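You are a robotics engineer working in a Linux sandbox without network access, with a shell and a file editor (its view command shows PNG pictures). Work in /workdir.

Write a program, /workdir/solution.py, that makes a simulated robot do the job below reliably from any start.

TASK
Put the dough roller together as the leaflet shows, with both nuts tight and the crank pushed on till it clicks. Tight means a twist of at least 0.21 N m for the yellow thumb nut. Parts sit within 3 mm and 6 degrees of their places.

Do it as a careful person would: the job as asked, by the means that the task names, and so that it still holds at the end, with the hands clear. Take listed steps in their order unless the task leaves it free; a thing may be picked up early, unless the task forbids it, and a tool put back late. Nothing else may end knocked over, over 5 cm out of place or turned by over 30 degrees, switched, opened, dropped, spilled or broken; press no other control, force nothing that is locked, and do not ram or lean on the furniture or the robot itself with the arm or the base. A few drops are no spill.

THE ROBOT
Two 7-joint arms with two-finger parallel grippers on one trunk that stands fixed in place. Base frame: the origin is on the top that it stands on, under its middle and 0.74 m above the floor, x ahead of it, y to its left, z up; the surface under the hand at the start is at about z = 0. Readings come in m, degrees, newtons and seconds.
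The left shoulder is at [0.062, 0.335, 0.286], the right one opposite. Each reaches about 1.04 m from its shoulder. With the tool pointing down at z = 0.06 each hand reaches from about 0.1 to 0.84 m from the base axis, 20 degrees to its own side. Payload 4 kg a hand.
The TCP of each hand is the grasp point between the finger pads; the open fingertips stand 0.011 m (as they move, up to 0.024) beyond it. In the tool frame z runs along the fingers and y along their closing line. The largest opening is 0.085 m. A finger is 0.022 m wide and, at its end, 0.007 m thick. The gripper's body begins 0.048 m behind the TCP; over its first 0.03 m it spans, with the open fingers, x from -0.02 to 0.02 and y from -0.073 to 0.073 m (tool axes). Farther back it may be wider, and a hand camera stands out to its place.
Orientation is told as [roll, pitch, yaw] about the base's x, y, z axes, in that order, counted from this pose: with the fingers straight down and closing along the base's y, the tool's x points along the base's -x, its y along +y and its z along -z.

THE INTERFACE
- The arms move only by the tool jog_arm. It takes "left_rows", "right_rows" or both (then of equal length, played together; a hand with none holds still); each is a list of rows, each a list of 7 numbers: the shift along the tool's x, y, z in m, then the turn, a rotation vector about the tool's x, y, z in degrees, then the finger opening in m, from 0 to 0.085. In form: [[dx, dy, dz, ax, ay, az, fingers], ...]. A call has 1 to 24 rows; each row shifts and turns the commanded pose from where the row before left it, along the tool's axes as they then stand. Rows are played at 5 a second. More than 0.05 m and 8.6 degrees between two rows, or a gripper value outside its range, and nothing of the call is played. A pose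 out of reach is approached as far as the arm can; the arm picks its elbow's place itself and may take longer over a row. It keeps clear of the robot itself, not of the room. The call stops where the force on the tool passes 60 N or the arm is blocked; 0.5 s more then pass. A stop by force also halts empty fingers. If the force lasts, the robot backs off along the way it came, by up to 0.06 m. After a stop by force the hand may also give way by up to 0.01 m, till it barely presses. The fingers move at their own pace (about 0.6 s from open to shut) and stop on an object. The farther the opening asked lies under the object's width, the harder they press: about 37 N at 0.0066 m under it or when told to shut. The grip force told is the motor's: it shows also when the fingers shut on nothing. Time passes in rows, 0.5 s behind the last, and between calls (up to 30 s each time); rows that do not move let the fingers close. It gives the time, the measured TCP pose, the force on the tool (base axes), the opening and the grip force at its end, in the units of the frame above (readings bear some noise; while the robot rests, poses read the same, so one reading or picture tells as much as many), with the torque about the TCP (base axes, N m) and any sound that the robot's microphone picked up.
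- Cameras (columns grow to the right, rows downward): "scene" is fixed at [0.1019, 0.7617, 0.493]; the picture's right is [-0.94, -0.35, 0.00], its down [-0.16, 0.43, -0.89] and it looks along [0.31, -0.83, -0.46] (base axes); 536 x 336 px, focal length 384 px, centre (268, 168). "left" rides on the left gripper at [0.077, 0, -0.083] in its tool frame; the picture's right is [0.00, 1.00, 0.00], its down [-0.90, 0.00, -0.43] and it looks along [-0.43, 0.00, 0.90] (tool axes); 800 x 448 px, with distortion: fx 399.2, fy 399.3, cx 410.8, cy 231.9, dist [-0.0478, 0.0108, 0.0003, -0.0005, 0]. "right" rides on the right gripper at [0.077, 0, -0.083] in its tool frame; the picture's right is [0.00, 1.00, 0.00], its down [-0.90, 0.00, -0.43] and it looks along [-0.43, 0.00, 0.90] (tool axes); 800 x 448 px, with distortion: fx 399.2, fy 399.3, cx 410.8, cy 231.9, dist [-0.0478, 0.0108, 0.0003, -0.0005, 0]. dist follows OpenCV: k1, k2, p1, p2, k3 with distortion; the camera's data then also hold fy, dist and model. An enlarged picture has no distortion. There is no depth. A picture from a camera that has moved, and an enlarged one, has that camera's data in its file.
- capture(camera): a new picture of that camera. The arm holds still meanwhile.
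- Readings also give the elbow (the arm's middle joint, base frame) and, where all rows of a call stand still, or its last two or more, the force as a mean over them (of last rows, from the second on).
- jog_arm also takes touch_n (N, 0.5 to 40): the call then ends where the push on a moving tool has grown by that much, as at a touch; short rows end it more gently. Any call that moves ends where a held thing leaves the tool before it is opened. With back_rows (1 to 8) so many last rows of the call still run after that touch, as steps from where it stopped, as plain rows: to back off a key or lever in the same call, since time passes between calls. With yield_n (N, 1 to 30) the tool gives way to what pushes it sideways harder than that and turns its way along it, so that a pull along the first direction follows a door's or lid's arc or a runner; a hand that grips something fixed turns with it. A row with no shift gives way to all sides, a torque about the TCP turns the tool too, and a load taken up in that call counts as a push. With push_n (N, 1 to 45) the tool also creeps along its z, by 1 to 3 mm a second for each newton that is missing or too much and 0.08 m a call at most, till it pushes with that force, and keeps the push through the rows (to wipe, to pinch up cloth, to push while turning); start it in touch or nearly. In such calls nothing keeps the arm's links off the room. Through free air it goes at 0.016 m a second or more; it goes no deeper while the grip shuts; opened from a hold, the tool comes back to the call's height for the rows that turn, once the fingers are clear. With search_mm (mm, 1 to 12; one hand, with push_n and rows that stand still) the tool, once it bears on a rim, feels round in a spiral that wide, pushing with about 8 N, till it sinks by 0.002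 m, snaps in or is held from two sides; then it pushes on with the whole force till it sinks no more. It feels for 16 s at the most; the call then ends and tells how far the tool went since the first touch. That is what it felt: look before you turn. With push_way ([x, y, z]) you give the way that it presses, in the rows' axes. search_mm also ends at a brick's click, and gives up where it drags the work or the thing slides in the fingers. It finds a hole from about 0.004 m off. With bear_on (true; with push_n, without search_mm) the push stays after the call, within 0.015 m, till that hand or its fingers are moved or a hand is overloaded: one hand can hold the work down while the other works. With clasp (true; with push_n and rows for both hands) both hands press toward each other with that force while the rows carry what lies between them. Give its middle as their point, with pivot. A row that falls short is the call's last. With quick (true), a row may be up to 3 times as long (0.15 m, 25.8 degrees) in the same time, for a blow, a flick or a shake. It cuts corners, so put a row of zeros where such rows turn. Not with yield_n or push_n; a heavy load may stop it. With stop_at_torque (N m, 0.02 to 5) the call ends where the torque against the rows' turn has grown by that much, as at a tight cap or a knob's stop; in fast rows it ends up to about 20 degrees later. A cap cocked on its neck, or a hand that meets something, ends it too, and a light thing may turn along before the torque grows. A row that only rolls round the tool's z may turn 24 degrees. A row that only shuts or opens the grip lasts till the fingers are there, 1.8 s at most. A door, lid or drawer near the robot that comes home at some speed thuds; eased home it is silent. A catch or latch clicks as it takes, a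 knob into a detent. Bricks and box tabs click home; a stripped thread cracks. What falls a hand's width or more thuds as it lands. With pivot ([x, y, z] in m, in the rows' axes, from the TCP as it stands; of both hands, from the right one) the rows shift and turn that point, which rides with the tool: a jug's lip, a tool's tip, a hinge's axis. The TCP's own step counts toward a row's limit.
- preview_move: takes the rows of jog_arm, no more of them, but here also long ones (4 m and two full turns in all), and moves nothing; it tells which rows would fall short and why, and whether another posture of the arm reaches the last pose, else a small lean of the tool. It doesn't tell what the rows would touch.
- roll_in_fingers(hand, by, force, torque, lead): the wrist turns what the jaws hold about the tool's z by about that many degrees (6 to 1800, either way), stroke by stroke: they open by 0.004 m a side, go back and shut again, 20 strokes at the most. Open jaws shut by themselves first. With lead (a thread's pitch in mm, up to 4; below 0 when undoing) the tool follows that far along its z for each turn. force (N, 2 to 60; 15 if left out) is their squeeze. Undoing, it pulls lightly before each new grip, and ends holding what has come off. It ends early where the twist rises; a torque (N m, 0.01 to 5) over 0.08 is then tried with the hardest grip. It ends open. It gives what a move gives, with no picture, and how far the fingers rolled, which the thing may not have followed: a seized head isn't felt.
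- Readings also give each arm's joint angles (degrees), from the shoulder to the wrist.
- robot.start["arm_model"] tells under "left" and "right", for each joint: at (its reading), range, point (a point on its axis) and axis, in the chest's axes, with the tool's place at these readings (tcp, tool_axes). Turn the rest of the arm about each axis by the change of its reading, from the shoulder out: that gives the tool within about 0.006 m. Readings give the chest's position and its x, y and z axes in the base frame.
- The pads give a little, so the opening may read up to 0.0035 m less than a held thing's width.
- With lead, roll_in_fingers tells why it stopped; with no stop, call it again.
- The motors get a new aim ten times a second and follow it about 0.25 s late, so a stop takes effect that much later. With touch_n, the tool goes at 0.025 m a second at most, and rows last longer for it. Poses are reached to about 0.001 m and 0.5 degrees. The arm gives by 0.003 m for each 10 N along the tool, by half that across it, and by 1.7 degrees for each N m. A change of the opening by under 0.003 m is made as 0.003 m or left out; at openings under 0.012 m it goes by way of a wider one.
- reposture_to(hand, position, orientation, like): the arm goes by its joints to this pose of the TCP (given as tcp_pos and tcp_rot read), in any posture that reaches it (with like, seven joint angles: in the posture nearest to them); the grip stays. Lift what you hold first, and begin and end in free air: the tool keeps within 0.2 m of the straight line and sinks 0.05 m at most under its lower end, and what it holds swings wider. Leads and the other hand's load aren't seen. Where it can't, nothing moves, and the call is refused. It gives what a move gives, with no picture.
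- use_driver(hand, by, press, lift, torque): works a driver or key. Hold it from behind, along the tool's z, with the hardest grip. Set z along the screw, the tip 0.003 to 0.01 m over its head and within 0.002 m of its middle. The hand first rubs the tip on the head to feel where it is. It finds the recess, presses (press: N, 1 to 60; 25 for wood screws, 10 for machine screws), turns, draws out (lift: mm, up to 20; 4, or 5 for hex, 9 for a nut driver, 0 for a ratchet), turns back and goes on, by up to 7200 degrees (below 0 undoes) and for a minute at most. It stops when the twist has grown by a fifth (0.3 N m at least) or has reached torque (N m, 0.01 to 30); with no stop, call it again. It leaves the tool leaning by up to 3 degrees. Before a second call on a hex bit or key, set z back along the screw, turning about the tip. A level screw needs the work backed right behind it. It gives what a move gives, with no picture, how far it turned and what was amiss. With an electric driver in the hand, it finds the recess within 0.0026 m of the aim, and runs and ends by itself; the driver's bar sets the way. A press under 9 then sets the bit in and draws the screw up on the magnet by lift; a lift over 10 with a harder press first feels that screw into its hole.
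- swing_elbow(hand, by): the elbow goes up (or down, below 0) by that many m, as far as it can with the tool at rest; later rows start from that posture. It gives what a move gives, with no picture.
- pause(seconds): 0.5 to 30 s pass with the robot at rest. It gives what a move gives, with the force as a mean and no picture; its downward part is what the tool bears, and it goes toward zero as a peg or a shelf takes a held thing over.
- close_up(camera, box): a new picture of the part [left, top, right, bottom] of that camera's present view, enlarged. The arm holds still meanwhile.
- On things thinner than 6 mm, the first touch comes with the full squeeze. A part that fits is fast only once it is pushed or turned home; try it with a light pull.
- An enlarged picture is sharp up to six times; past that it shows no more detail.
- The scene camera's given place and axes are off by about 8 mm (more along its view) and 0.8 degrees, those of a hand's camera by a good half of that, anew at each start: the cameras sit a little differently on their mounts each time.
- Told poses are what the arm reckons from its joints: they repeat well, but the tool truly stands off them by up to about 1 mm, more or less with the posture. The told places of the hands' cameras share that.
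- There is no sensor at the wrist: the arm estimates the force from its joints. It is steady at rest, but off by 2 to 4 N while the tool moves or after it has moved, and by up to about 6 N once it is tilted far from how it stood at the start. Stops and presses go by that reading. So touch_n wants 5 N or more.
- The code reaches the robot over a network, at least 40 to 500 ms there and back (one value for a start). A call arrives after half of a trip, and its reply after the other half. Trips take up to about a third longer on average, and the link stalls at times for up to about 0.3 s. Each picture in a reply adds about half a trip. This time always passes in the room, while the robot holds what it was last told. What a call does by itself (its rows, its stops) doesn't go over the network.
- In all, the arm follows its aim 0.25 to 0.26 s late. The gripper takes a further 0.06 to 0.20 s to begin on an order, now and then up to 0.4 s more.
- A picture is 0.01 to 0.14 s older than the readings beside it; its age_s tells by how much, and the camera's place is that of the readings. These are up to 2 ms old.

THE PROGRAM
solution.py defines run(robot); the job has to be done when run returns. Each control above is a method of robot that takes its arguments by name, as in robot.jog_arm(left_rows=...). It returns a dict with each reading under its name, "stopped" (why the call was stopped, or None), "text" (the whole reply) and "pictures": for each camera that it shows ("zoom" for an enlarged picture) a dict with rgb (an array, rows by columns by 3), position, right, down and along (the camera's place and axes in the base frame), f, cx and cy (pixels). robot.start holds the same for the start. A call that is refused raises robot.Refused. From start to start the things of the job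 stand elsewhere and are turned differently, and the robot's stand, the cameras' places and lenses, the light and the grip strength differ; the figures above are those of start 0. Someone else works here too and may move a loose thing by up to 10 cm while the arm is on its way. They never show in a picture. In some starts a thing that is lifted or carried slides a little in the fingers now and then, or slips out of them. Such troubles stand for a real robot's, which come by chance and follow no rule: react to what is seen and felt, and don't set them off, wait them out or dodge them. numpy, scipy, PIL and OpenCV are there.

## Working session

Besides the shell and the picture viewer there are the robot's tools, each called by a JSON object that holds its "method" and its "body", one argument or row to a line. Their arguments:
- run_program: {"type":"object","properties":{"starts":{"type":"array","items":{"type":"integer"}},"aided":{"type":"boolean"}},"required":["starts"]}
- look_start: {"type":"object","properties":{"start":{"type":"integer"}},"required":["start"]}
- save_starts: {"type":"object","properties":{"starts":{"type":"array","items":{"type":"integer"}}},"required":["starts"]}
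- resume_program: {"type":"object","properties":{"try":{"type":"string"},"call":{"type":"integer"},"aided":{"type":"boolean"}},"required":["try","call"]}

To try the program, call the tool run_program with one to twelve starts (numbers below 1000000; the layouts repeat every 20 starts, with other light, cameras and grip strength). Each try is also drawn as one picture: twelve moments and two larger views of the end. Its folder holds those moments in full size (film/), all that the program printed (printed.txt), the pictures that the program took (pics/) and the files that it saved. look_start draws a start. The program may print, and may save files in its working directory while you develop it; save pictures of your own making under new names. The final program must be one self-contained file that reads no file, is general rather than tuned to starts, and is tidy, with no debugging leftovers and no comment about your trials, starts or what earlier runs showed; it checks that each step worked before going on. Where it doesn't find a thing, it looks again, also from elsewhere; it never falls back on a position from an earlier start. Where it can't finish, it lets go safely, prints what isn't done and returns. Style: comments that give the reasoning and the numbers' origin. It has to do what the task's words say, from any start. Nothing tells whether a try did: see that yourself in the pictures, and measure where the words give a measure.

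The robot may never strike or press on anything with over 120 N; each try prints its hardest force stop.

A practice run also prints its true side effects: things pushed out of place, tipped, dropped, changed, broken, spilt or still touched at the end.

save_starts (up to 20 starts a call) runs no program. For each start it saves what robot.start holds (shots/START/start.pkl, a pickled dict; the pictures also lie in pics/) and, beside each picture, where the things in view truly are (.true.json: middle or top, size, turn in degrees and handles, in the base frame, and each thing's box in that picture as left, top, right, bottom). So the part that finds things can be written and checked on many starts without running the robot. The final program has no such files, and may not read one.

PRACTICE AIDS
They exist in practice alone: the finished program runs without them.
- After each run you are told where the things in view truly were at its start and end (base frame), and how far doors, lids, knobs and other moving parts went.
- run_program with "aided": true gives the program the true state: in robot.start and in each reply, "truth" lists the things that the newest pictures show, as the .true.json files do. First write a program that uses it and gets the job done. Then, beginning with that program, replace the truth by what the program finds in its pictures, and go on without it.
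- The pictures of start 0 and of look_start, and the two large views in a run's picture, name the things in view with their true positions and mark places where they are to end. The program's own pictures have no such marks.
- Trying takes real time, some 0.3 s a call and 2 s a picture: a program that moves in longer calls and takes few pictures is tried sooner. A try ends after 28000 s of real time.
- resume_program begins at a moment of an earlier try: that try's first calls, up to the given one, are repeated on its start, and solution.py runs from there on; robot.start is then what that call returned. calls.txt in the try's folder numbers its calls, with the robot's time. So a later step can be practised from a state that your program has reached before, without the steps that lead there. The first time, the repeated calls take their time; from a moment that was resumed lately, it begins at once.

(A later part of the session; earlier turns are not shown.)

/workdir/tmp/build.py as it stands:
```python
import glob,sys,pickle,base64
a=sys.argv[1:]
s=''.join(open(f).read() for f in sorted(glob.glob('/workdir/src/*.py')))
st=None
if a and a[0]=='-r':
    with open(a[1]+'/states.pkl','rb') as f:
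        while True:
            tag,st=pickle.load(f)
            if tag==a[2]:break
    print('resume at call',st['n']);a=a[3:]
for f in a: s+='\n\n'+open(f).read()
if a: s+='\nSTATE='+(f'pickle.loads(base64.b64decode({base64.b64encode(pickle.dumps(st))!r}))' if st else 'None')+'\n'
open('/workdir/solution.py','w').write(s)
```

```bash
cd /workdir && cat src/g_survey.py src/h_plan.py
```

```text
# ---------------------------------------------------------------- keeping track of the things

KIT = collections.Counter(step.kind for step in STEPS)


def overlapping(part, other):
    """Two parts cannot be in one place: true where either reaches 3 mm into the other's boxes, seen from above."""
    def reaches(a, b):
        points = apply(a.pose, a.kind.balls[:, :3])
        points[:, 2] += b.middle[2] - a.middle[2]
        return b.kind.shape.distance(b.pose, np.vstack([points, [*a.middle[:2], b.middle[2]]])).min() < -3 * MM

    return np.linalg.norm(part.middle[:2] - other.middle[:2]) < 0.015 or reaches(part, other) or reaches(other, part)


class Survey:
    """Finds the frame and the parts, and keeps the list of loose parts up to date."""

    def __init__(self, cell):
        self.cell = cell
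        # Kinds of which a part has fallen or gone missing, and so may lie any way up.
        self.upset = set()

    def look_from(self, arm, poses, points=None):
        """Pictures from those of the poses that the arm can get to."""
        for pose in poses:
            joints = arm.solve(pose)
            if joints is not None:
                self.cell.take_turn(arm)
                if self.cell.gap(arm, joints, self.cell.bodies(), self.cell.other(arm).outline_balls()) > 0.015:
                    self.cell.travel(arm, pose)
                    yield arm.look(points)

    def begin(self):
        cell = self.cell
        cell.unfold()
        # Two pictures from half a metre cover an arm's half of the table, from the arm's foot to the far wall.
        views = {}
        for arm in cell.arms:
            y = arm.side * 0.25
            views[arm] = list(self.look_from(arm, [vantage([0.40, y, 0], 0.55, 180, 90), vantage([0.12, y, 0], 0.52, 180, 70)]))
            arm.table_hue = table_hue(views[arm])
            for view in views[arm]:
                view.table_hue = arm.table_hue
        limits = table_limits(sum(views.values(), []))
        # Toward the robot the floor has the table's colour; the table ends with the mast's foot.
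        limits[0, 0] = -0.08
        cell.set_table(limits)
        leaflet = None
        for arm, y in zip(itertools.cycle(cell.arms[::-1]), (0, 0, -0.12, 0.12)):
            for view in self.look_from(arm, [vantage([0.42, y, 0], 0.5, 180, 82)]):
                views[arm].append(view)
                cell.frame = find_frame(view) if cell.frame is None else cell.frame
                leaflet = find_leaflet(view) if leaflet is None else leaflet
            if cell.frame is not None and leaflet is not None:
                break
        else:
            raise Trouble('the frame or the leaflet is not to be seen')
        cell.fixtures.append((LEAFLET, leaflet))
        for arm in cell.arms[::-1]:
            self.calibrate(arm)
            for view in views[arm]:
                view.correct(arm.optics)
        self.notice(sum(views.values(), []))
        self.search(list(KIT))
        rollers = [part.pose for part in cell.loose if part.kind in (STEEL, WOOD) and part.kind.rank(part.pose) == 0]
        if len(rollers) == 2:
            middle = (rollers[0][:2, 3] + rollers[1][:2, 3]) / 2
            cell.fixtures.append((ROLLER_REST, shift(*middle) @ turn(z=heading(rollers[0]))))

    def calibrate(self, arm):
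        """Look at the frame from all round: that shows how the camera truly sits on the hand."""
        cell = self.cell
        bearing = np.degrees(np.arctan2(*(cell.frame[:3, 3] - arm.shoulder)[1::-1]))
        poses = [vantage(apply(cell.frame, [0.01, 0, 0.12]), 0.3, bearing + azimuth, elevation)
                 for azimuth, elevation in ((90, 64.5), (180, 64.5), (180, 90), (180, 52), (270, 64.5))]
        views = list(self.look_from(arm, poses, apply(cell.frame, FRAME.corners)))
        fits = [(view, *fit([view], FRAME, cell.frame, spread(10, 8, 1, 1), 16)) for view in views]
        fits = [(view, pose) for view, pose, quality in fits if quality > 0.5]
        if len(fits) < 3:
            raise Trouble(f'the {arm.name} camera does not see the frame well')
        arm.optics, place, _ = calibrate([view for view, _ in fits], FRAME, [pose for _, pose in fits])
        cell.move_frame(place)

    def check_frame(self):
        """Find the frame anew, in case it has been moved."""
        cell = self.cell
        for arm in cell.arms[::-1]:
            for view in self.look_from(arm, [vantage(cell.frame[:3, 3], 0.5, azimuth, 80) for azimuth in (180, 120, 240)]):
                if (pose := find_frame(view, cell.assembly())) is not None:
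                    return cell.move_frame(pose)
        raise Trouble('the frame is not to be seen')

    def missing(self, kind):
        cell = self.cell
        known = cell.loose + cell.mounted + [arm.load for arm in cell.arms if arm.load]
        return KIT[kind] - sum(part.kind is kind for part in known)

    def notice(self, views, target=None):
        """Check the loose parts that these pictures should show, and take up those that are new in them.

        The target is checked even if the fingers hide most of it."""
        cell, confirmed = self.cell, []
        for part in list(cell.loose):
            evidences = [Evidence(view, part.kind.shade, cell.bodies(part)) for view in views if view.faces(*part.body)]
            if any(evidence.shows(*part.body, 0.33 if part is target else 0.6) for evidence in evidences):
                if confirms(sighting := rejudged(evidences, part.kind, part.pose)):
                    part.pose = sighting.pose
                    confirmed.append(part)
                else:
                    cell.loose.remove(part)
        found = [sighting for kind in KIT if self.missing(kind) or any(part.kind is kind for part in cell.loose)
                 for sighting in self.sight(views, kind, cell.on_table)]
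        for score, _, kind, pose in sorted(found, key=lambda sighting: -sighting.score):
            new = Part(kind, pose, kind in self.upset)
            if any(overlapping(new, part) for part in cell.loose):
                continue
            if not self.missing(kind):
                # One more than the kit has: then one that is out of sight has been moved here, by 10 cm at the most.
                moved = [part for part in cell.loose if part.kind is kind and part not in confirmed
                         and np.linalg.norm(part.middle - new.middle) < 0.12]
                if score < 0.5 or not moved:
                    continue
                cell.loose.remove(moved[0])
            cell.loose.append(new)
            confirmed.append(new)

    def still_there(self, view, part):
        evidence = Evidence(view, part.kind.shade, self.cell.bodies(part))
        if not evidence.shows(*part.body):
            return True
        sighting = rejudged([evidence], part.kind, part.pose)
        return confirms(sighting) and part.kind.same(sighting.pose, part.pose, 0.004, 6)

    def sight(self, views, kind, wanted):
        cell = self.cell
        if kind not in self.upset:
            return sightings(views, cell.bodies(), kind, kind.rests[:1], wanted)
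        on_foot = [raised(rest, FOOT_TOP * MM) for rest in kind.rests]
        return (sightings(views, cell.bodies(), kind, kind.rests, wanted)
                + sightings(views, cell.bodies(), kind, on_foot, lambda spot: wanted(spot) and cell.over_foot(spot)))

    def examine(self, part):
        """Settle which way up a part lies, with enlarged pictures from three sides."""
        cell, kind, middle = self.cell, part.kind, part.middle
        views = []
        for arm in sorted(cell.arms, key=lambda arm: -arm.side * middle[1]):
            poses = [vantage(middle, 0.22 + kind.shape.radius, azimuth, 58) for azimuth in (180, 90, 270, 135, 225, 45, 315, 0)]
            views += itertools.islice(self.look_from(arm, poses, cube(middle, kind.shape.radius + 0.015)), 3 - len(views))
        cell.loose.remove(part)
        self.upset.add(kind)
        if found := self.sight(views, kind, lambda spot: np.linalg.norm((spot - middle)[:2]) < kind.shape.radius + 0.02):
            cell.loose.append(Part(kind, best_of(found).pose))

    def parts(self, kind, near=None):
        """The loose parts of a kind, after a search for any that is missing."""
        for _ in range(3):
            self.search([kind], near)
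            doubtful = [part for part in self.cell.loose if part.kind is kind and part.doubtful]
            for part in doubtful:
                self.examine(part)
            if not doubtful or not self.missing(kind):
                break
        return [part for part in self.cell.loose if part.kind is kind]

    def search(self, kinds, near=None):
        """Look closer, place after place, till no part of these kinds is missing."""
        cell = self.cell
        stations = []
        for arm in cell.arms:
            side = arm.side
            # Round the arm's foot and by the mast first: they hide most from above.
            for (x, y), azimuth, elevation in (((0.08, 0.5), 120, 62), ((0.08, 0.03), 215, 65), ((0.1, 0.2), 250, 70),
                                               ((0.25, 0.1), 180, 80), ((0.25, 0.42), 180, 80),
                                               ((0.45, 0.1), 180, 80), ((0.45, 0.42), 180, 80)):
                spot = np.array([x, side * y, 0])
                stations.append((arm, spot, vantage(spot, 0.42, side * azimuth, elevation)))
        if near is not None:
            stations = [(arm, near, vantage(near * [1, 1, 0], 0.33, azimuth, 75)) for azimuth in (180, 110, 250)
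                        for arm in cell.arms if arm.side * near[1] > -0.15] + stations
            stations.sort(key=lambda station: np.linalg.norm(station[1] - near))
        for any_way_up in (False, True):
            if any_way_up:
                self.upset.update(kind for kind in kinds if self.missing(kind))
            for arm, _, pose in stations:
                if not any(self.missing(kind) for kind in kinds):
                    return
                for view in self.look_from(arm, [pose]):
                    self.notice([view])


# ---------------------------------------------------------------- choosing a hand and a grip

# How to take a part: clearance is how far the fingers open beyond it on either side.
Take = collections.namedtuple('Take', 'cost arm part grip clearance')
# Where to bring it: to a goal in the frame, to be let go that high above it; or else to a pose on the table.
Plan = collections.namedtuple('Plan', 'cost take goal slide table_pose')
# How high the hand stays above a part to look at it, and how far each finger opens to let one go.
HOVER, RELEASE = 0.07, 0.004


def points_down(tool):
    """Whether the hand can work on the table so. Its closing line must be about level, or it would push things away."""
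    return tool[2, 2] < -0.45 and abs(tool[2, 1]) < 0.15


def cheapest(choices):
    return min(filter(None, choices), key=lambda choice: choice.cost, default=None)


class Planner:
    """Rates the ways to do one step, as things stand. A cost of 1 is about as bad as a lean of 25 degrees."""

    def __init__(self, cell, step, failures):
        self.cell, self.step, self.failures = cell, step, failures
        # The other arm waits at its parking place meanwhile.
        self.others = {cell.other(arm): np.vstack(arm.balls(arm.solve(arm.park), WIDE)) for arm in cell.arms}
        self.seatings, self.onwards = {}, {}

    def gap(self, arm, tool, opening, bodies):
        """How far the arm keeps from everything with its tool there; -1 where that is out of reach."""
        joints = arm.solve(tool)
        return -1.0 if joints is None else self.cell.gap(arm, joints, bodies, self.others[arm], opening, tool)

    @staticmethod
    def posture_cost(arm, tool):
        """An upright hand near its shoulder is placed most exactly, and joints at their limits cannot correct."""
        joints = arm.solve(tool)
        room = np.minimum(joints - arm.LOWEST, arm.HIGHEST - joints).min()
        return (tilt_of(tool) / 25) ** 2 + max(12 - room, 0) / 6 + np.linalg.norm(tool[:2, 3] - arm.shoulder[:2])

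    def take(self, arm, part, pose, grip):
        """How to take the part, or set it down, at that pose on the table; None where it can't be done."""
        tool = pose @ grip.pose
        if not points_down(tool) or arm.solve(tool) is None:
            return None
        hand, bodies, takes = placed(tool, hand_balls(round(grip.width / MM))), self.cell.bodies(part), []
        if (hand[:, 2] - hand[:, 3]).min() < 1.5 * MM:
            return None
        for clearance in (0.010, 0.005):
            gap, opening = 0.1, min(grip.width + 2 * clearance, WIDE)
            for height in (0, 0.025, 0.05, HOVER + 0.01):
                gap = min(gap, self.gap(arm, raised(tool, height), opening, bodies)) if gap > 0.003 else gap
            if gap > 0.003:
                cost = self.posture_cost(arm, tool) + max(0.015 - gap, 0) / 0.004 + (0.010 - clearance) / 0.005
                takes.append(Take(cost + 3 * self.failures[arm, id(grip)], arm, part, grip, clearance))
            if not -0.008 < gap < 0.015:
                break
        return cheapest(takes)

    def seating(self, arm, grip):
        """The best (cost, goal, slide) for a part that is held so, or None."""
        if (arm, id(grip)) not in self.seatings:
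            rated = [found for goal in self.step.goals if (found := self.rate_goal(arm, grip, goal))]
            self.seatings[arm, id(grip)] = min(rated, key=lambda found: found[0], default=None)
        return self.seatings[arm, id(grip)]

    def rate_goal(self, arm, grip, goal):
        frame, bodies = self.cell.frame, self.cell.bodies()
        tools = [frame @ at(*waypoint) @ goal @ grip.pose for waypoint in self.step.waypoints]
        gap = min(self.gap(arm, tool, grip.width, bodies) for tool in tools)
        for slide in np.arange(0, self.step.slide + 1, 2) * MM if gap > 0.003 else ():
            tool = raised(frame @ goal @ grip.pose, slide)
            if min(self.gap(arm, tool, grip.width + spare, bodies) for spare in (2 * RELEASE, 0)) > 0.0025:
                return self.posture_cost(arm, tool) + slide / 0.015 + max(0.010 - gap, 0) / 0.004, goal, slide
        return None

    def direct(self, part, pose):
        """The best way to take the part from that pose straight to its seat, or None."""
        plans = []
        for arm, grip in itertools.product(self.cell.arms, part.kind.grips):
            if (take := self.take(arm, part, pose, grip)) and (seating := self.seating(arm, grip)):
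                plans.append(Plan(take.cost + seating[0], take, *seating[1:], None))
        return cheapest(plans)

    def free_spots(self, arm, part):
        """Places with room for the part and an open hand: at a handy distance from the shoulder, and at a greater
        one, where the hand can also lean back."""
        grid = np.array([(x, y, 0.02) for x in np.arange(0.12, 0.52, 0.02) for y in np.arange(-0.6, 0.61, 0.02)])
        grid = grid[[self.cell.on_table(point, 0.16) for point in grid]]
        room = np.min([shape.distance(pose, grid) for shape, pose in self.cell.bodies(part)], axis=0) - part.kind.shape.radius
        reach, spots = np.linalg.norm(grid[:, :2] - arm.shoulder[:2], axis=1), []
        for wanted in (0.38, 0.38, 0.48, 0.58, 0.58):
            merit = np.minimum(room, 0.08) - 0.3 * np.abs(reach - wanted) - 0.03 * np.linalg.norm(grid - part.middle, axis=1)
            if room.max() > 0.01:
                spots.append(grid[np.where(room > 0.01, merit, -1).argmax(), :2])
                room[np.linalg.norm(grid[:, :2] - spots[-1], axis=1) < 0.07] = 0
        return spots

    def layings(self, take, rest):
        """(cost, pose, pose once settled) of the ways to set the part down in the open, on that rest.

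        The wrist can seldom turn a part by a full quarter turn; the last of it is left to the part's weight."""
        arm, part, shape = take.arm, take.part, take.part.kind.shape
        rest = shift(*-apply(rest, shape.middle)[:2]) @ rest
        tool = rest @ take.grip.pose
        tips = [(tip, pose) for tip in (0, 12, -12, 24, -24) if (pose := tipped(shape, rest, tool[:3, 1], tip)) is not None
                and (tip == 0 or tilt_of(pose @ take.grip.pose) < tilt_of(tool) > 35)]
        places = [shift(*spot) @ turn(z=yaw) for spot in self.free_spots(arm, part) for yaw in range(0, 360, 30)]
        return [(down.cost + abs(tip) / 6, place @ pose, place @ rest) for place in places for tip, pose in tips
                if (down := self.take(arm, part, place @ pose, take.grip))]

    def onward(self, part, pose):
        """Roughly what it will cost to go on from that pose: to the seat, or by a turn to a better rest."""
        kind, key = part.kind, (part, pose.tobytes())
        if key not in self.onwards:
            if kind in (STEEL, WOOD) or kind.rank(pose) == 0:
                costs = [plan.cost for plan in [self.direct(part, pose)] if plan]
            else:
                turns = [(grip, rest @ grip.pose) for grip in kind.spare_grips for rest in kind.rests[:kind.rank(pose)]]
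                costs = [10 + take.cost + (tilt_of(tool) / 25) ** 2 for grip, tool in turns if points_down(tool)
                         for arm in self.cell.arms if (take := self.take(arm, part, pose, grip))]
            self.onwards[key] = min(costs, default=np.inf)
        return self.onwards[key]

    def via_table(self, part, ranks):
        """The best way to set the part down on the first of these rests that it can be turned to."""
        kind, plans = part.kind, []
        takes = [take for arm, grip in itertools.product(self.cell.arms, kind.grips + kind.spare_grips)
                 if (take := self.take(arm, part, part.pose, grip))]
        for rank in ranks:
            for take in sorted(takes, key=lambda take: take.cost):
                if plans and take.cost > cheapest(plans).take.cost + 3:
                    break
                layings = self.layings(take, kind.rests[-1 if kind in (STEEL, WOOD) else rank])
                for cost, pose, settled in sorted(layings, key=lambda laying: laying[0])[:20]:
                    if kind is self.step.kind:
                        cost += self.onward(part, settled)
                    if cost < np.inf:
                        plans.append(Plan(take.cost + cost, take, None, 0.0, pose))
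            if plans:
                break
        return cheapest(plans)

    def handier(self, part):
        """Set it down where it can be taken to its seat, or at least turn it to a better rest."""
        return self.via_table(part, range(max(part.kind.rank(part.pose), 1)))

    def aside(self, part, wanted):
        """Make room: move a wanted part, or one beside it, into the open as it lies."""
        distance = min(gap_to_bodies(placed(part.pose, part.kind.balls), [other.body]) for other in wanted)
        if distance < 0.06 and (plan := self.via_table(part, [part.kind.rank(part.pose)])):
            return plan._replace(cost=plan.take.cost + max(distance, 0) / 0.01 + 5 * self.failures[part.kind])
        return None

    def best(self, parts):
        if not parts:
            raise Hopeless(f'the {self.step.kind.name} is nowhere to be seen')
        plan = (cheapest(self.direct(part, part.pose) for part in parts) or cheapest(map(self.handier, parts))
                or cheapest(self.aside(part, parts) for part in self.cell.loose))
        if plan is None:
            raise Hopeless(f'no hand can take the {self.step.kind.name} as it lies')
        return plan
```

```bash
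cd /workdir && cat src/i_hand.py src/j_job.py
```

```text
# ---------------------------------------------------------------- taking and placing

class Moved(Trouble):
    """The part is no longer where it was seen."""


def grip_slack(tool, pose, mm, degrees):
    """Slack for fit: the pads hold a part flat between them, so it can only slide and swivel in their plane."""
    shifts, turns = tool[:3, :3] * [mm * MM, 0.4 * MM, mm * MM], tool[:3, :3] * np.radians([0.5, degrees, 0.5])
    return np.block([[shifts, np.cross(turns.T, pose[:3, 3] - tool[:3, 3]).T], [np.zeros((3, 3)), turns]])


class Handling:
    """One part's way from the table to its seat, for the parts that are simply lowered into it."""

    def __init__(self, survey, step, plan):
        self.survey, self.cell, self.step, self.plan = survey, survey.cell, step, plan
        self.arm, self.part, self.grip = plan.take.arm, plan.take.part, plan.take.grip
        self.kind = self.part.kind
        # The frame as this arm and its camera reckon it.
        self.frame = self.cell.frame
        # The poses by which the hand gets back to free air, the nearest last.
        self.way_out, self.helpers_way_out = [], []
        # Whether the part has been brought to the frame, and whether the hand has felt it go home there.
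        self.brought = self.felt_home = False
        self.reseatings = 0

    def carry_out(self):
        """Tells whether the part is mounted; if not, it has been laid ready for another grip."""
        self.pick()
        if self.plan.goal is None:
            self.set_down(self.plan.table_pose)
            return False
        self.approach()
        self.seat()
        self.withdraw()
        if not self.verify():
            raise Trouble(f'the {self.kind.name} is not in its seat')
        return True

    def recover(self):
        """After a trouble: free the hand and bring it clear. Tells whether the part is mounted after all."""
        arm = self.arm
        # Fingers that have lost a part take a moment to shut.
        self.cell.settle()
        if arm.load and arm.opening < 0.0015:
            self.survey.upset.add(self.kind)
            arm.load = None
        if arm.load and self.felt_home:
            self.let_go()
        if not arm.load and arm.order == 0:
            arm.set_opening(arm.opening + 2 * RELEASE)
        self.withdraw()
        if arm.load:
            self.set_down(self.part.pose)
        if not self.brought:
            return False
        self.survey.check_frame()
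        return self.part not in self.cell.loose and self.verify()

    # ---- on the table

    def enter(self, tool, newtons=10, step=0.005):
        """Go on among things, by feel, and remember the way back. Tells whether nothing was touched."""
        self.way_out.append(self.arm.pose)
        return self.arm.feel(tool, newtons, step)

    def withdraw(self):
        while self.way_out:
            self.arm.line(self.way_out.pop(), 0.012)

    def pick(self):
        cell, arm, part = self.cell, self.arm, self.part
        cell.take_turn(arm)
        arm.set_opening(self.grip.width + 2 * self.plan.take.clearance)
        cell.travel(arm, raised(part.pose @ self.grip.pose, HOVER))
        self.descend()
        # Someone may have moved it meanwhile. From so near the fingers hide much, so a doubt is settled from above.
        if not self.survey.still_there(arm.look(), part):
            self.withdraw()
            self.descend()
        cell.loose.remove(part)
        self.close()
        self.withdraw()
        self.see_load(arm.look(apply(arm.pose @ arm.held, self.kind.shape.corners)))
        self.check_grip()

    def descend(self):
        """Look at the part from just above it, and bring the open fingers down round it."""
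        arm, part, planned = self.arm, self.part, self.part.pose
        self.survey.notice([arm.look()], part)
        if part not in self.cell.loose or not self.kind.same(part.pose, planned, 0.005, 6):
            raise Moved(f'the {self.kind.name} lies otherwise than it seemed')
        tool = part.pose @ self.grip.pose
        self.way_out = [raised(tool, HOVER + 0.01)]
        arm.line(raised(tool, 0.045))
        if not arm.feel(tool, 10, 0.005):
            part.doubtful = True
            raise Trouble(f'the fingers met something beside the {self.kind.name}')

    def close(self):
        self.arm.set_opening(0)
        self.check_grip()
        self.arm.load, self.arm.held = self.part, inv(self.grip.pose)

    def holding(self):
        # The pads give by up to 3.5 mm.
        return -0.0045 < self.arm.opening - self.grip.width < 0.002

    def check_grip(self):
        if not self.holding():
            raise Trouble(f'the {self.kind.name} is not between the fingers as meant')

    def let_go(self):
        self.arm.set_opening(self.grip.width + 2 * RELEASE)
        self.arm.load = None

    def see_load(self, view):
        """Measure how the part sits in the fingers. It may have slid down, so the fit is begun lower as well."""
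        arm, tool = self.arm, self.arm.pose
        view.screens = self.cell.bodies()
        starts = [raised(tool @ arm.held, -slid) for slid in (0, 0.005, 0.01)]
        fits = [fit([view], self.kind.shape, start, grip_slack(tool, start, 2.5, 3), 4) for start in starts]
        best = max(fits, key=lambda found: found[1])
        arm.held = inv(tool) @ (best if best[1] > fits[0][1] + 0.05 else fits[0])[0]

    def set_down(self, pose):
        arm, part = self.arm, self.part
        self.cell.travel(arm, raised(pose @ inv(arm.held), HOVER))
        self.see_load(arm.look(apply(arm.pose @ arm.held, self.kind.shape.corners)))
        tool = pose @ inv(arm.held)
        self.way_out = [raised(tool, HOVER)]
        arm.line(raised(tool, 0.03))
        arm.feel(raised(tool, -0.002), 7, 0.003)
        part.pose, part.doubtful = pose, self.kind.rank(pose) != self.kind.rank(part.pose) or not self.holding()
        self.let_go()
        self.cell.loose.append(part)
        self.withdraw()
        self.survey.notice([arm.look()], part)

    # ---- at the frame

    def see_both(self):
        """The part and the frame in one picture, so that the camera's and the arm's errors are the same for both."""
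        arm = self.arm
        corners = apply(arm.pose @ arm.held, self.kind.shape.corners)
        view = arm.look(np.vstack([corners + [x, y, z] for x in (-0.02, 0.02) for y in (-0.02, 0.02) for z in (0, -0.03)]))
        self.check_grip()
        self.see_load(view)
        if not self.see_frame(view):
            self.see_frame(arm.look())

    def see_frame(self, view):
        """Tells whether the picture holds enough of the frame's outline to go by."""
        view.screens = [part.body for part in self.cell.mounted] + [(self.kind.shape, self.arm.pose @ self.arm.held)]
        if len(outline(view, FRAME, self.frame)[0]) < 25:
            return False
        frame, quality = fit([view], FRAME, self.frame, spread(2, 0.7, 0.1, 0.3), 4)
        if quality < 0.3:
            raise Trouble('the frame is not where it was')
        self.frame = frame
        return True

    def tool_for(self, offset_mm):
        return self.frame @ at(*offset_mm) @ self.plan.goal @ inv(self.arm.held)

    def off_seat(self):
        """How far (mm, frame's axes) the held part is from its seat."""
        return ((inv(self.frame) @ self.arm.pose @ self.arm.held)[:3, 3] - self.plan.goal[:3, 3]) / MM

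    def approach(self):
        first, *others = self.step.waypoints
        self.cell.travel(self.arm, self.tool_for(first))
        self.brought = True
        self.see_both()
        self.arm.line(self.tool_for(first), 0.01)
        for waypoint in others:
            if not self.enter(self.tool_for(waypoint)):
                raise Trouble(f'the {self.kind.name} did not get to its seat')
            self.see_both()
            self.arm.home_in(self.tool_for(waypoint))

    def insert(self, offset_mm, way, short_mm):
        """Bring the part along that way (frame's axes) to this offset, or so much short of its seat at least.

        The clearances are about as small as the arm's errors, so it may catch on a rim and need feeling in."""
        def arrived():
            self.check_grip()
            return -self.off_seat() @ way < short_mm

        self.way_out.append(self.arm.pose)
        for _ in range(3):
            self.arm.feel(self.tool_for(offset_mm), 9)
            if arrived():
                return
            self.arm.press(self.frame[:3, :3] @ way, 10, search_mm=3)
            if arrived():
                return
        raise Trouble(f'the {self.kind.name} stuck on its way in')

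    def seat(self):
        slide = self.plan.slide / MM
        self.insert((0, 0, slide or -2), -Z, slide + 2.5)
        self.let_go()
        self.felt_home = True

    # ---- checking

    def likely_poses(self):
        """Where the part may be, in the frame's axes: in its seat, or stuck above it."""
        return [at(0, 0, z) @ self.plan.goal for z in np.arange(0, self.step.waypoints[-1][2], 7)]

    def inspect(self):
        """The part's pose in the frame's axes, as pictures from the side show it, or None."""
        cell, kind, goal = self.cell, self.kind, self.plan.goal
        middle = apply(cell.frame @ goal, kind.shape.middle)
        facing = heading(cell.frame) - 90 * (np.sign(goal[1, 3]) or self.arm.side)
        poses = [vantage(middle, 0.22 + kind.shape.radius, facing + swing, elevation)
                 for elevation in (40, 55) for swing in (30, -30, 0, 60, -60)]
        window = cube(middle, kind.shape.radius + 0.025)
        views = itertools.chain(*(self.survey.look_from(arm, poses, window) for arm in (self.arm, cell.other(self.arm))))
        for view in itertools.islice(views, 3):
            view.screens = [part.body for part in cell.mounted] + [(kind.shape, cell.frame @ goal)]
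            frame, quality = fit([view], FRAME, cell.frame, spread(3, 0.7, 0.1, 0.7), 8)
            if quality > 0.4:
                cell.move_frame(frame)
                evidences = [Evidence(view, kind.shade, cell.bodies())]
                found = [judged(evidences, kind, frame @ pose, 5, spread(2, 3, 2, 2)) for pose in self.likely_poses()]
                best = max(found, key=lambda sighting: sighting.score + sighting.sharpness)
                if best.score + best.sharpness > 0.65:
                    return inv(frame) @ best.pose
        return None

    def in_place(self, pose):
        # A picture places a part to about 1.5 mm; one that has caught on something is off by far more.
        return self.kind.same(pose, self.plan.goal, 0.004, 6)

    def verify(self):
        """Tells whether the part is mounted; one that is seen short of its seat is taken again and seated."""
        while (pose := self.inspect()) is not None and not self.in_place(pose):
            self.reseatings += 1
            if self.reseatings > 3:
                raise Hopeless(f'the {self.kind.name} does not go home')
            self.reseat(pose)
        if pose is None and not self.felt_home:
            self.survey.upset.add(self.kind)
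            return False
        self.part.pose = self.cell.frame @ self.plan.goal
        self.cell.mounted.append(self.part)
        return True

    def reseat(self, pose):
        cell, arm = self.cell, self.arm
        self.frame, self.felt_home = cell.frame, False
        tool = cell.frame @ pose @ self.grip.pose
        cell.take_turn(arm)
        arm.set_opening(self.grip.width + 2 * RELEASE)
        cell.travel(arm, self.frame @ at(*self.step.waypoints[0]) @ self.plan.goal @ self.grip.pose)
        if not (self.enter(tool @ shift(z=-0.03)) and self.enter(tool)):
            raise Trouble(f'the fingers do not get at the {self.kind.name}')
        self.close()
        self.seat()
        self.withdraw()


class Screwing(Handling):
    """A thumb nut: M8, so 1.25 mm a turn. The thread takes it 7.5 mm above the plate."""

    PITCH, THREAD = 1.25, 7.5

    def roll(self, degrees, torque):
        """Tells whether the twist rose to the torque."""
        arm = self.arm
        reply = self.cell.act('roll_in_fingers', hand=arm.name, by=degrees, lead=self.PITCH, torque=torque)
        arm.order = arm.opening
        self.way_out = [raised(arm.pose, 0.05)]
        return 'twist' in (reply['stopped'] or '')

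    def seat(self):
        self.insert((0, 0, 0), -Z, self.THREAD + 2)
        self.arm.load = None
        # It runs down with some 0.05 N m, in six turns.
        if not any(self.roll(720, 0.15) for _ in range(4)):
            raise Trouble('the nut does not come down on the plate')
        # Above some 0.4 N m the pads slip on the knob, which does no harm; a second try proves what it holds.
        self.roll(40, 0.35)
        if not any(self.roll(20, torque) for torque in (0.27, 0.23)):
            raise Trouble('the nut does not hold the twist asked for')
        self.felt_home = True

    def in_place(self, pose):
        return self.felt_home and super().in_place(pose)


class Cranking(Handling):
    """The crank falls off the shaft till it has clicked, so it is pushed home in the grip. The frame slides at some
    25 N, which is not much more than the click may take, so the other hand holds it down meanwhile."""

    def seat(self):
        arm = self.arm
        self.cell.sounds.clear()
        self.insert((0, -1, 0), Y, 5)
        self.hold_down()
        self.push_home()
        self.way_out = [arm.pose @ shift(z=-0.04)]
        # The push has moved the roller to the end of its play, 3 mm from its place: draw it back.
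        self.see_both()
        arm.home_in(shift(*self.frame[:3, 1] * -self.off_seat()[1] * MM) @ arm.pose)
        self.let_go()

    def hold_down(self):
        """Press on the top plate's handle with the other hand's shut fingers, leaning away from the crank."""
        cell, helper = self.cell, self.cell.other(self.arm)
        stops = [self.arm.solve(self.tool_for((0, along, 0)) @ shift(z=-lift)) for along in (5, -35) for lift in (0, 0.04)]
        others = np.vstack([self.arm.outline_balls()] + [np.vstack(self.arm.balls(joints)) for joints in stops if joints is not None])
        rated = []
        for lean, yaw in itertools.product((0, 15, 30), range(0, 360, 45)):
            tool = (self.frame @ at(SLOT_X, 12, POST_TOP + HANDLE_TOP) @ turn(x=-lean) @ turn(z=yaw) @ TOOL_DOWN
                    @ shift(z=-fingertip(0)))
            if helper.solve(tool) is not None and (joints := helper.solve(raised(tool, 0.04))) is not None:
                gap = cell.gap(helper, joints, cell.bodies(), others, 0.0)
                rated.append((min(gap, 0.02) - lean / 10000, tool))
        merit, tool = max(rated, key=lambda found: found[0], default=(0, None))
        if merit > 0.005:
            helper.set_opening(0)
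            cell.travel(helper, raised(tool, 0.04))
            self.helpers_way_out = [raised(tool, 0.04)]
            helper.feel(raised(tool, -0.006), 7)
            helper.press(-Z, 25, bear_on=True)

    def push_home(self):
        way = self.frame[:3, 1]
        # The wrist gives no more than some 30 N in this posture.
        for newtons in (16, 21, 26, 30):
            self.arm.press(way, newtons)
            self.felt_home = any('snap' in sound or 'click' in sound for sound in self.cell.sounds)
            # Farther than this, the frame is sliding.
            if self.felt_home or self.off_seat()[1] > 12:
                break
        self.arm.press(way, 2)
        if not self.felt_home:
            raise Trouble('the crank did not click')

    def withdraw(self):
        super().withdraw()
        while self.helpers_way_out:
            self.cell.other(self.arm).line(self.helpers_way_out.pop(), 0.012)

    def likely_poses(self):
        """Once let go, it swings down by its own weight."""
        return [at(SLOT_X, CRANK_SEAT, LOWER_AXIS) @ turn(y=angle) for angle in range(-60, 61, 10)]

    def in_place(self, pose):
        return self.felt_home and np.linalg.norm(pose[:3, 3] - self.plan.goal[:3, 3]) < 0.004

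    def reseat(self, pose):
        raise Hopeless('the crank does not sit where it should')


# ---------------------------------------------------------------- the job

TRIES = 12


def mount(survey, step):
    """Do one step of the leaflet, starting afresh after each trouble."""
    cell, failures, handling, near = survey.cell, collections.Counter(), None, None
    for _ in range(TRIES):
        try:
            if handling:
                # A part that has been lost is first looked for where the hand was.
                near = handling.arm.pose[:3, 3]
                if handling.recover():
                    return
            handling = None
            plan = Planner(cell, step, failures).best(survey.parts(step.kind, near))
            handling = {NUT: Screwing, CRANK: Cranking}.get(step.kind, Handling)(survey, step, plan)
            if handling.carry_out():
                return
            failures[handling.kind] += 1
            handling = None
        except Hopeless:
            raise
        except Trouble as trouble:
            print(f'Trouble: {trouble}.')
            if handling:
                failures[handling.arm, id(handling.grip)] += 0.2 if isinstance(trouble, Moved) else 1
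    if not (handling and handling.recover()):
        raise Trouble(f'the {step.kind.name} could not be mounted')


def clear_hands(cell):
    for arm in cell.arms:
        try:
            cell.send_home(arm)
        except Trouble as trouble:
            print(f'Trouble: {trouble}.')


def run(robot):
    cell, done = Cell(robot), 0
    try:
        survey = Survey(cell)
        survey.begin()
        for step in STEPS:
            mount(survey, step)
            done += 1
        print('The dough roller is put together.')
    except Trouble as trouble:
        print(f'Stopped: {trouble}. Not mounted:', ', '.join(step.kind.name for step in STEPS[done:]))
    clear_hands(cell)
```

```bash
cd /workdir && python3 tmp/build.py && python3 -c "import solution" && cp solution.py bak/ctx6_start.py && mkdir -p bak/ctx6a && cp src/*.py bak/ctx6a/ && cat tmp/spy.py tmp/tail_f.py tmp/tail_d.py tmp/ev tmp/lg tmp/st.py
```

```text
import pickle,base64,traceback,time as _time
np.set_printoptions(precision=2,suppress=True,linewidth=220)
def log(*a): open('log.txt','a').write(' '.join(map(str,a))+'\n')
SHAPES={k.name:k.shape for k in KIT};SHAPES.update(frame=FRAME,mast=MAST,leaflet=LEAFLET,rest=ROLLER_REST)
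KINDS={k.name:k for k in KIT};SNAME={id(v):k for k,v in SHAPES.items()}
_View=View.__init__;VIEWS=[]
def _init(self,picture,*a):
    _View(self,picture,*a); self.picture=picture; self.n=SPY.n
View.__init__=_init
class Spy:
    def __init__(s,r,n=0,start=None):
        global SPY;SPY=s
        s._r=r; s.n=n; s.truth=[]; s.start=start or r.start; s.Refused=r.Refused
    def __getattr__(s,n):
        f=getattr(s._r,n)
        def g(**k):
            try: r=f(**k)
            except s._r.Refused as e: log('REFUSED',n,e); s.n+=1; raise
            s.n+=1
            if 'truth' in r: s.truth=r['truth']
            h=k.get('hand') or ('left' if 'left_rows' in k else 'right' if 'right_rows' in k else None)
            ex={a:b for a,b in k.items() if a not in('hand','left_rows','right_rows','position','orientation','like')}
            if h and n!='preview_move':
                rows=k.get(h+'_rows')
                log(f'  #{s.n} t{r["time"]:.0f} {n[:3]} {h[0]}',len(rows) if rows else '',ex or '',(np.array(r[h+'_tcp_pos'])*1000).round(1),np.array(r[h+'_tcp_rot']),'F',np.array(r[h+'_contact_force']),'M',np.array(r[h+'_moment']),'w',round(r[h+'_grip_width']*1000,1),r[h+'_grip_force'],
                    {a:b for a,b in r.items() if b is not None and not a.startswith(('left','right','chest','stopped ')) and a not in('time','text','pictures','truth')} or '')
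            if 'search_mm' in k or n=='roll_in_fingers' or 'push_n' in k or 'sound' in r['text'].lower() or 'click' in r['text'].lower(): log('     TEXT',[l for l in r['text'].split('\n') if not l.startswith(('left_','right_','chest','time')) and 'joints allow' not in l])
            if n in('capture','close_up'): log(f'  #{s.n} {n}',ex)
            s.last=r
            return r
        return g
def save_view(v,bodies,tag):
    p={a:b for a,b in v.picture.items() if a!='rgb'};p['jpg']=cv2.imencode('.jpg',v.picture['rgb'],[1,95])[1]
    with open('fits.pkl','ab') as f: pickle.dump(dict(n=v.n,tag=tag,picture=p,pose=v.pose,f=v.f,hue=v.table_hue,robot=v.robot.astype(np.float32),bodies=[(SNAME.get(id(a),'frame'),b) for a,b in bodies],screens=[(SNAME[id(a)],b) for a,b in v.screens]),f)
def state(cell):
    st={k:v for k,v in SPY.start.items() if k not in('pictures','truth')};st['pictures']={c:{a:b for a,b in p.items() if a!='rgb'} for c,p in SPY.start['pictures'].items()}
    return dict(n=SPY.n,start=st,frame=cell.frame,table=cell.table,fixtures=[(SNAME[id(a)],b) for a,b in cell.fixtures],loose=[(p.kind.name,p.pose) for p in cell.loose],mounted=[(p.kind.name,p.pose) for p in cell.mounted],arms=[(tuple(a.optics),a.table_hue,a.order) for a in cell.arms])
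def snapshot(cell,tag):
    log('SNAP',tag,SPY.n)
    with open('states.pkl','ab') as f: pickle.dump((tag,state(cell)),f)
def restore(cell,st,reading):
    cell.reading=reading;cell.frame=st['frame'];cell.set_table(st['table']);cell.fixtures=[(SHAPES[a],b) for a,b in st['fixtures']]
    cell.loose=[Part(KINDS[a],b) for a,b in st['loose']];cell.mounted=[Part(KINDS[a],b) for a,b in st['mounted']]
    for a,(o,h,r) in zip(cell.arms,st['arms']): a.optics,a.table_hue,a.order=Optics(*o),h,r
_fit=fit;FITS=[]
def fit(views,shape,pose,slack,reach,count=300):
    out,q=_fit(views,shape,pose,slack,reach,count)
    if count==300 and reach<10 and (shape is FRAME or FITS.append(0) or len(FITS)%3==1):
        import sys
        log('    fit',sys._getframe(1).f_code.co_name,SNAME[id(shape)],'q',round(q,2),'moved',((out-pose)[:3,3]*1000),rotvec(out@inv(pose)))
        save_view(views[0],[(shape,out)],SNAME[id(shape)])
    return out,q
_rejudged=rejudged
def rejudged(ev,kind,pose):
    r=_rejudged(ev,kind,pose);JUDGED.append(f'{kind.name[:5]}:{r.score:.2f}')
    return r
JUDGED=[]
_notice=Survey.notice
def notice(self,views,*a):
    before={id(p):(p.kind.name,p.middle) for p in self.cell.loose};t0=_time.process_time()
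    r=_notice(self,views,*a);now={id(p) for p in self.cell.loose}
    log('    notice',f'{_time.process_time()-t0:.1f}s',[JUDGED.pop(0) for _ in list(JUDGED)],'lost',[v for k,v in before.items() if k not in now],'new',[(p.kind.name,p.middle*1000,p.kind.rank(p.pose)) for p in self.cell.loose if id(p) not in before],'shifted',[(p.kind.name,(p.middle-before[id(p)][1])*1000) for p in self.cell.loose if id(p) in before and np.linalg.norm(p.middle-before[id(p)][1])>.002])
    for v in views: v.screens=[];save_view(v,[p.body for p in self.cell.loose],'notice')
    return r
Survey.notice=notice
def logtruth(word):
    for t in SPY.truth:
        if word in t['name']: log('    TRUTH',t['name'],t['centre'],t['yaw'],t['tilt'])

_print=print
def print(*a): log('PRINT',*a);_print(*a)
_mount=mount
def mount(survey,step):
    i=[s is step for s in STEPS].index(True);log('STEP',i,step.kind.name);_mount(survey,step);snapshot(survey.cell,f's{i+1}')
_begin=Survey.begin
def begin(self): _begin(self);snapshot(self.cell,'s0')
Survey.begin=begin
_best=Planner.best
def best(self,parts):
    t0=_time.process_time();plan=_best(self,parts)
    log('PLAN',self.step.kind.name,plan.take.arm.name,round(plan.cost,1),plan.take.part.middle*1000,'rank',self.step.kind.rank(plan.take.part.pose),'tilt',round(tilt_of(plan.take.part.pose@plan.take.grip.pose)),'slide',plan.slide,'table' if plan.goal is None else '',f'{_time.process_time()-t0:.1f}s');return plan
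Planner.best=best
_judged=judged;INS=[]
def judged(ev,kind,pose,reach,*a):
    r=_judged(ev,kind,pose,reach,*a)
    if a:INS.append((r,ev[0].view))
    return r
_inspect=Handling.inspect
def inspect(self):
    INS.clear();p=_inspect(self)
    for v in {id(v):v for _,v in INS}.values():
        b=max((r for r,w in INS if w is v),key=lambda r:r.score+r.sharpness);save_view(v,[(self.kind.shape,b.pose)],'inspect');log('    VIEW',v.n,round(b.score,2),round(b.sharpness,2))
    log('INSPECT',self.kind.name,None if p is None else ((p-self.plan.goal)[:3,3]*1000,rotvec(p@inv(self.plan.goal))),'frame',self.cell.frame[:2,3]*1000,round(heading(self.cell.frame),1));logtruth(self.kind.name[:4]);logtruth('frame');return p
Handling.inspect=inspect
_insert=Handling.insert
def insert(self,*a):
    try:_insert(self,*a)
    finally:log('OFF',self.off_seat())
Handling.insert=insert
_examine=Survey.examine
def examine(self,part):
    _examine(self,part);p=self.cell.loose[-1];log('EXAMINE',part.kind.name,part.middle*1000,'->',p.kind.name,p.middle*1000,p.kind.rank(p.pose),round(heading(p.pose)));logtruth(part.kind.name[:4])
Survey.examine=examine
_run=run
def run(robot):
    try:
        if STATE is None: return _run(Spy(robot))
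        cell=Cell(Spy(robot,STATE['n'],STATE['start']));restore(cell,STATE,robot.start);survey=Survey(cell)
        try:
            for step in STEPS[len(cell.mounted):]: mount(survey,step)
        except Trouble as t: print('Stopped',t)
        clear_hands(cell)
    except Exception: log(traceback.format_exc());print('CRASH')
import random
DROP={'todo':True}
_pick=Handling.pick
def pick(self):
    _pick(self)
    if DROP['todo'] and self.plan.goal is not None:
        DROP['todo']=False;a=self.arm;big=self.kind in(STEEL,WOOD,PLATE,FEED)
        rnd=random.Random(int(a.pose[0,3]*1e6)+SPY.n)
        for _ in range(20):
            k=6 if big else 35
            T=raised(a.pose,rnd.uniform(-.02,0))@turn(rnd.uniform(-k,k),rnd.uniform(-k,k),rnd.uniform(-k,k))
            j=a.solve(T)
            if j is not None and self.cell.gap(a,j,self.cell.bodies(),self.cell.other(a).outline_balls())>.01:
                back=a.pose;a.line(T);a.set_opening(self.grip.width+.012);a.set_opening(0);break
        log('DROP',self.kind.name);self.check_grip()
Handling.pick=pick
def carry_out(self):
    self.pick()
    if self.plan.goal is None:
        self.set_down(self.plan.table_pose);return False
    log('GOT',self.kind.name,'held err',(self.arm.held@self.grip.pose)[:3,3]*1000,rotvec(self.arm.held@self.grip.pose))
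    self.set_down(self.part.pose);return True
Handling.carry_out=carry_out
_mount2=mount
def mount(survey,step):
    DROP['todo']=True
    try:_mount2(survey,step)
    except Trouble as t:
        print('FAILED',step.kind.name,t);logtruth(step.kind.name[:4])
        for a in survey.cell.arms:
            if a.load: a.set_opening(WIDE);a.load=None
        clear_hands(survey.cell)
STEPS[:]=[STEPS[i] for i in (0,1,3,4,6,7,9,10,11,8,12,5,2)]
#!/bin/bash
# events
grep -E '^(STEP|PLAN|PRINT|EXAMINE|DROP|GOT|REFUSED|Trace)|TRUTH' $1/log.txt | sed -E "s/array//g; s/ +/ /g; s/([0-9])\.[0-9]+([] ])/\1\2/g; s/Trouble: //; s/ is not between the fingers as meant/ lost/" | grep -v -e '^STEP' -e TRUTH -e ' lost' -e '^REFUSED' | uniq -c | sed -E 's/^ +1 //; s/^ +//; s/ slide [0-9]+//' | cut -c1-${2:-120}
#!/bin/bash
# lg rundir [width]: compact log
/workdir/tmp/cl 400 < $1/log.txt | grep -v -e ' capture ' -e ' close_up ' -e 'TEXT \[\]' | sed -E "s/ M \[[^]]*\]//; s/.push_way.: \[[^]]*\]//; s/lost \[\] //; s/new \[\] //; s/shifted \[\]//; s/array//g" | cut -c1-${2:-200}
# load a snapshot offline
from show import *
class R: Refused=Exception
def loadcell(d,tag):
    with open(d+'/states.pkl','rb') as f:
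        while True:
            t,st=pickle.load(f)
            if t==tag:break
    r=R();r.start=st['start'];c=Cell(r);c.reading=dict(st['start'])
    c.frame=st['frame'];c.set_table(st['table']);c.fixtures=[(SHAPES[a],b) for a,b in st['fixtures']]
    c.loose=[Part(KINDS[a],b) for a,b in st['loose']];c.mounted=[Part(KINDS[a],b) for a,b in st['mounted']]
    for a,(o,h,r) in zip(c.arms,st['arms']): a.optics,a.table_hue,a.order=Optics(*o),h,r;put(a,a.park)
    return c
def put(a,T,w=.04):
    r=a.cell.reading;r[a.name+'_tcp_pos']=T[:3,3];r[a.name+'_tcp_rot']=Rotation.from_matrix((T@TOOL_DOWN)[:3,:3]).as_euler('xyz',degrees=True);r[a.name+'_joint angles']=a.solve(T);r[a.name+'_grip_width']=w
def P(p,r):
    T=shift(*np.array(p)/1000);T[:3,:3]=Rotation.from_euler('xyz',r,degrees=True).as_matrix();return T@TOOL_DOWN
```

{"method": "run_program", "body": {
  "starts": [107,108]
}}

```text
start 107: the program ran to its end; ended at 1284 s after 492 calls; force stops 1, the hardest at 66 N; side effects: roller frame was pushed out of place; picture: runs/022_start107/film.png
truly, at the start (base frame, m): white bearing block middle [0.381, 0.163, 0.013], turned 21.0 degrees; white bearing block middle [0.134, 0.09, 0.013], turned 21.0 degrees; red bearing block middle [0.444, 0.295, 0.021], turned 96.0 degrees; red bearing block middle [0.063, 0.103, 0.021], turned 117.0 degrees; blue bearing block middle [0.063, 0.228, 0.015], turned -173.0 degrees; blue bearing block middle [0.122, -0.027, 0.015], turned -107.0 degrees; steel roller middle [0.257, 0.346, 0.034], turned -21.0 degrees; wooden roller middle [0.337, 0.331, 0.034], turned -21.0 degrees; top plate middle [0.278, -0.203, 0.015], turned 83.0 degrees; feed table middle [0.241, -0.055, 0.013], turned 178.0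 degrees; crank middle [0.425, -0.248, 0.012], turned -17.0 degrees; yellow thumb nut middle [-0.009, -0.214, 0.009], turned -163.0 degrees; yellow thumb nut middle [0.138, -0.226, 0.009], turned 79.0 degrees; leaflet middle [0.597, 0.058, 0.133], turned -92.0 degrees; roller rest middle [0.3, 0.346, 0.018], turned -111.0 degrees; dough roller frame middle [0.265, 0.11, 0.084], turned -90.0 degrees
truly, at the end (base frame, m): 
Trouble: the left hand stopped short: None.
Trouble: the left hand stopped short: None.
Trouble: the left hand stopped short: stopped in row 2 (left hand): the force on the tool passed its limit at 66 N (the readings are from after the stop); the commanded pose is now the measured one.
Trouble: no clear way for the left hand.
Trouble: no clear way for the left hand.
Trouble: no clear way for the right hand.
Trouble: no clear way for the right hand.
Trouble: no clear way for the right hand.
Trouble: no clear way for the right hand.
Trouble: the thumb nut is not between the fingers as meant.
Trouble: no clear way for the left hand.
Trouble: no clear way for the left hand.
Stopped: the thumb nut could not be mounted. Not mounted: thumb nut, feed table, crank
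Trouble: no clear way for the left hand.

start 108: the program ran to its end; ended at 1433 s after 508 calls; force stops 0; side effects: none; picture: runs/022_start108/film.png
truly, at the start (base frame, m): white bearing block middle [0.489, 0.085, 0.013], turned -33.0 degrees; white bearing block middle [0.439, -0.037, 0.013], turned 98.0 degrees; red bearing block middle [0.112, 0.149, 0.021], turned 128.0 degrees; red bearing block middle [0.214, -0.405, 0.021], turned -82.0 degrees; blue bearing block middle [0.538, 0.361, 0.015], turned -82.0 degrees; blue bearing block middle [0.251, -0.172, 0.015], turned -53.0 degrees; steel roller middle [0.313, 0.231, 0.034], turned 15.0 degrees; wooden roller middle [0.387, 0.265, 0.034], turned 14.0 degrees; top plate middle [0.363, -0.245, 0.015], turned -86.0 degrees; feed table middle [0.157, -0.105, 0.013], turned 67.0 degrees; crank middle [0.559, -0.301, 0.012], turned -25.0 degrees; yellow thumb nut middle [0.193, -0.266, 0.009], turned 141.0 degrees; yellow thumb nut middle [0.441, -0.135, 0.009], turned -127.0 degrees; leaflet middle [0.638, 0.036, 0.133], turned -90.0 degrees; dough roller frame middle [0.315, 0.01, 0.084], turned -90.0 degrees; roller rest middle [0.348, 0.255, 0.018], turned -76.0 degrees
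truly, at the end (base frame, m): white bearing block middle [0.336, -0.066, 0.063], turned 90.0 degrees; red bearing block middle [0.335, -0.065, 0.098], turned 90.0 degrees; blue bearing block middle [0.335, -0.066, 0.134], turned 90.0 degrees; steel roller middle [0.335, -0.005, 0.076], turned -180.0 degrees; wooden roller middle [0.335, 0.009, 0.119], turned 176.0 degrees; top plate middle [0.335, 0.009, 0.165], turned -90.0 degrees; feed table middle [0.274, 0.01, 0.103], turned -90.0 degrees; crank middle [0.335, -0.129, 0.051], turned 179.0 degrees; yellow thumb nut middle [0.356, -0.065, 0.166], turned 125.0 degrees; yellow thumb nut middle [0.314, 0.085, 0.166], turned -167.0 degrees; roller rest middle [0.348, 0.255, 0.018], turned -76.0 degrees
The dough roller is put together.
```

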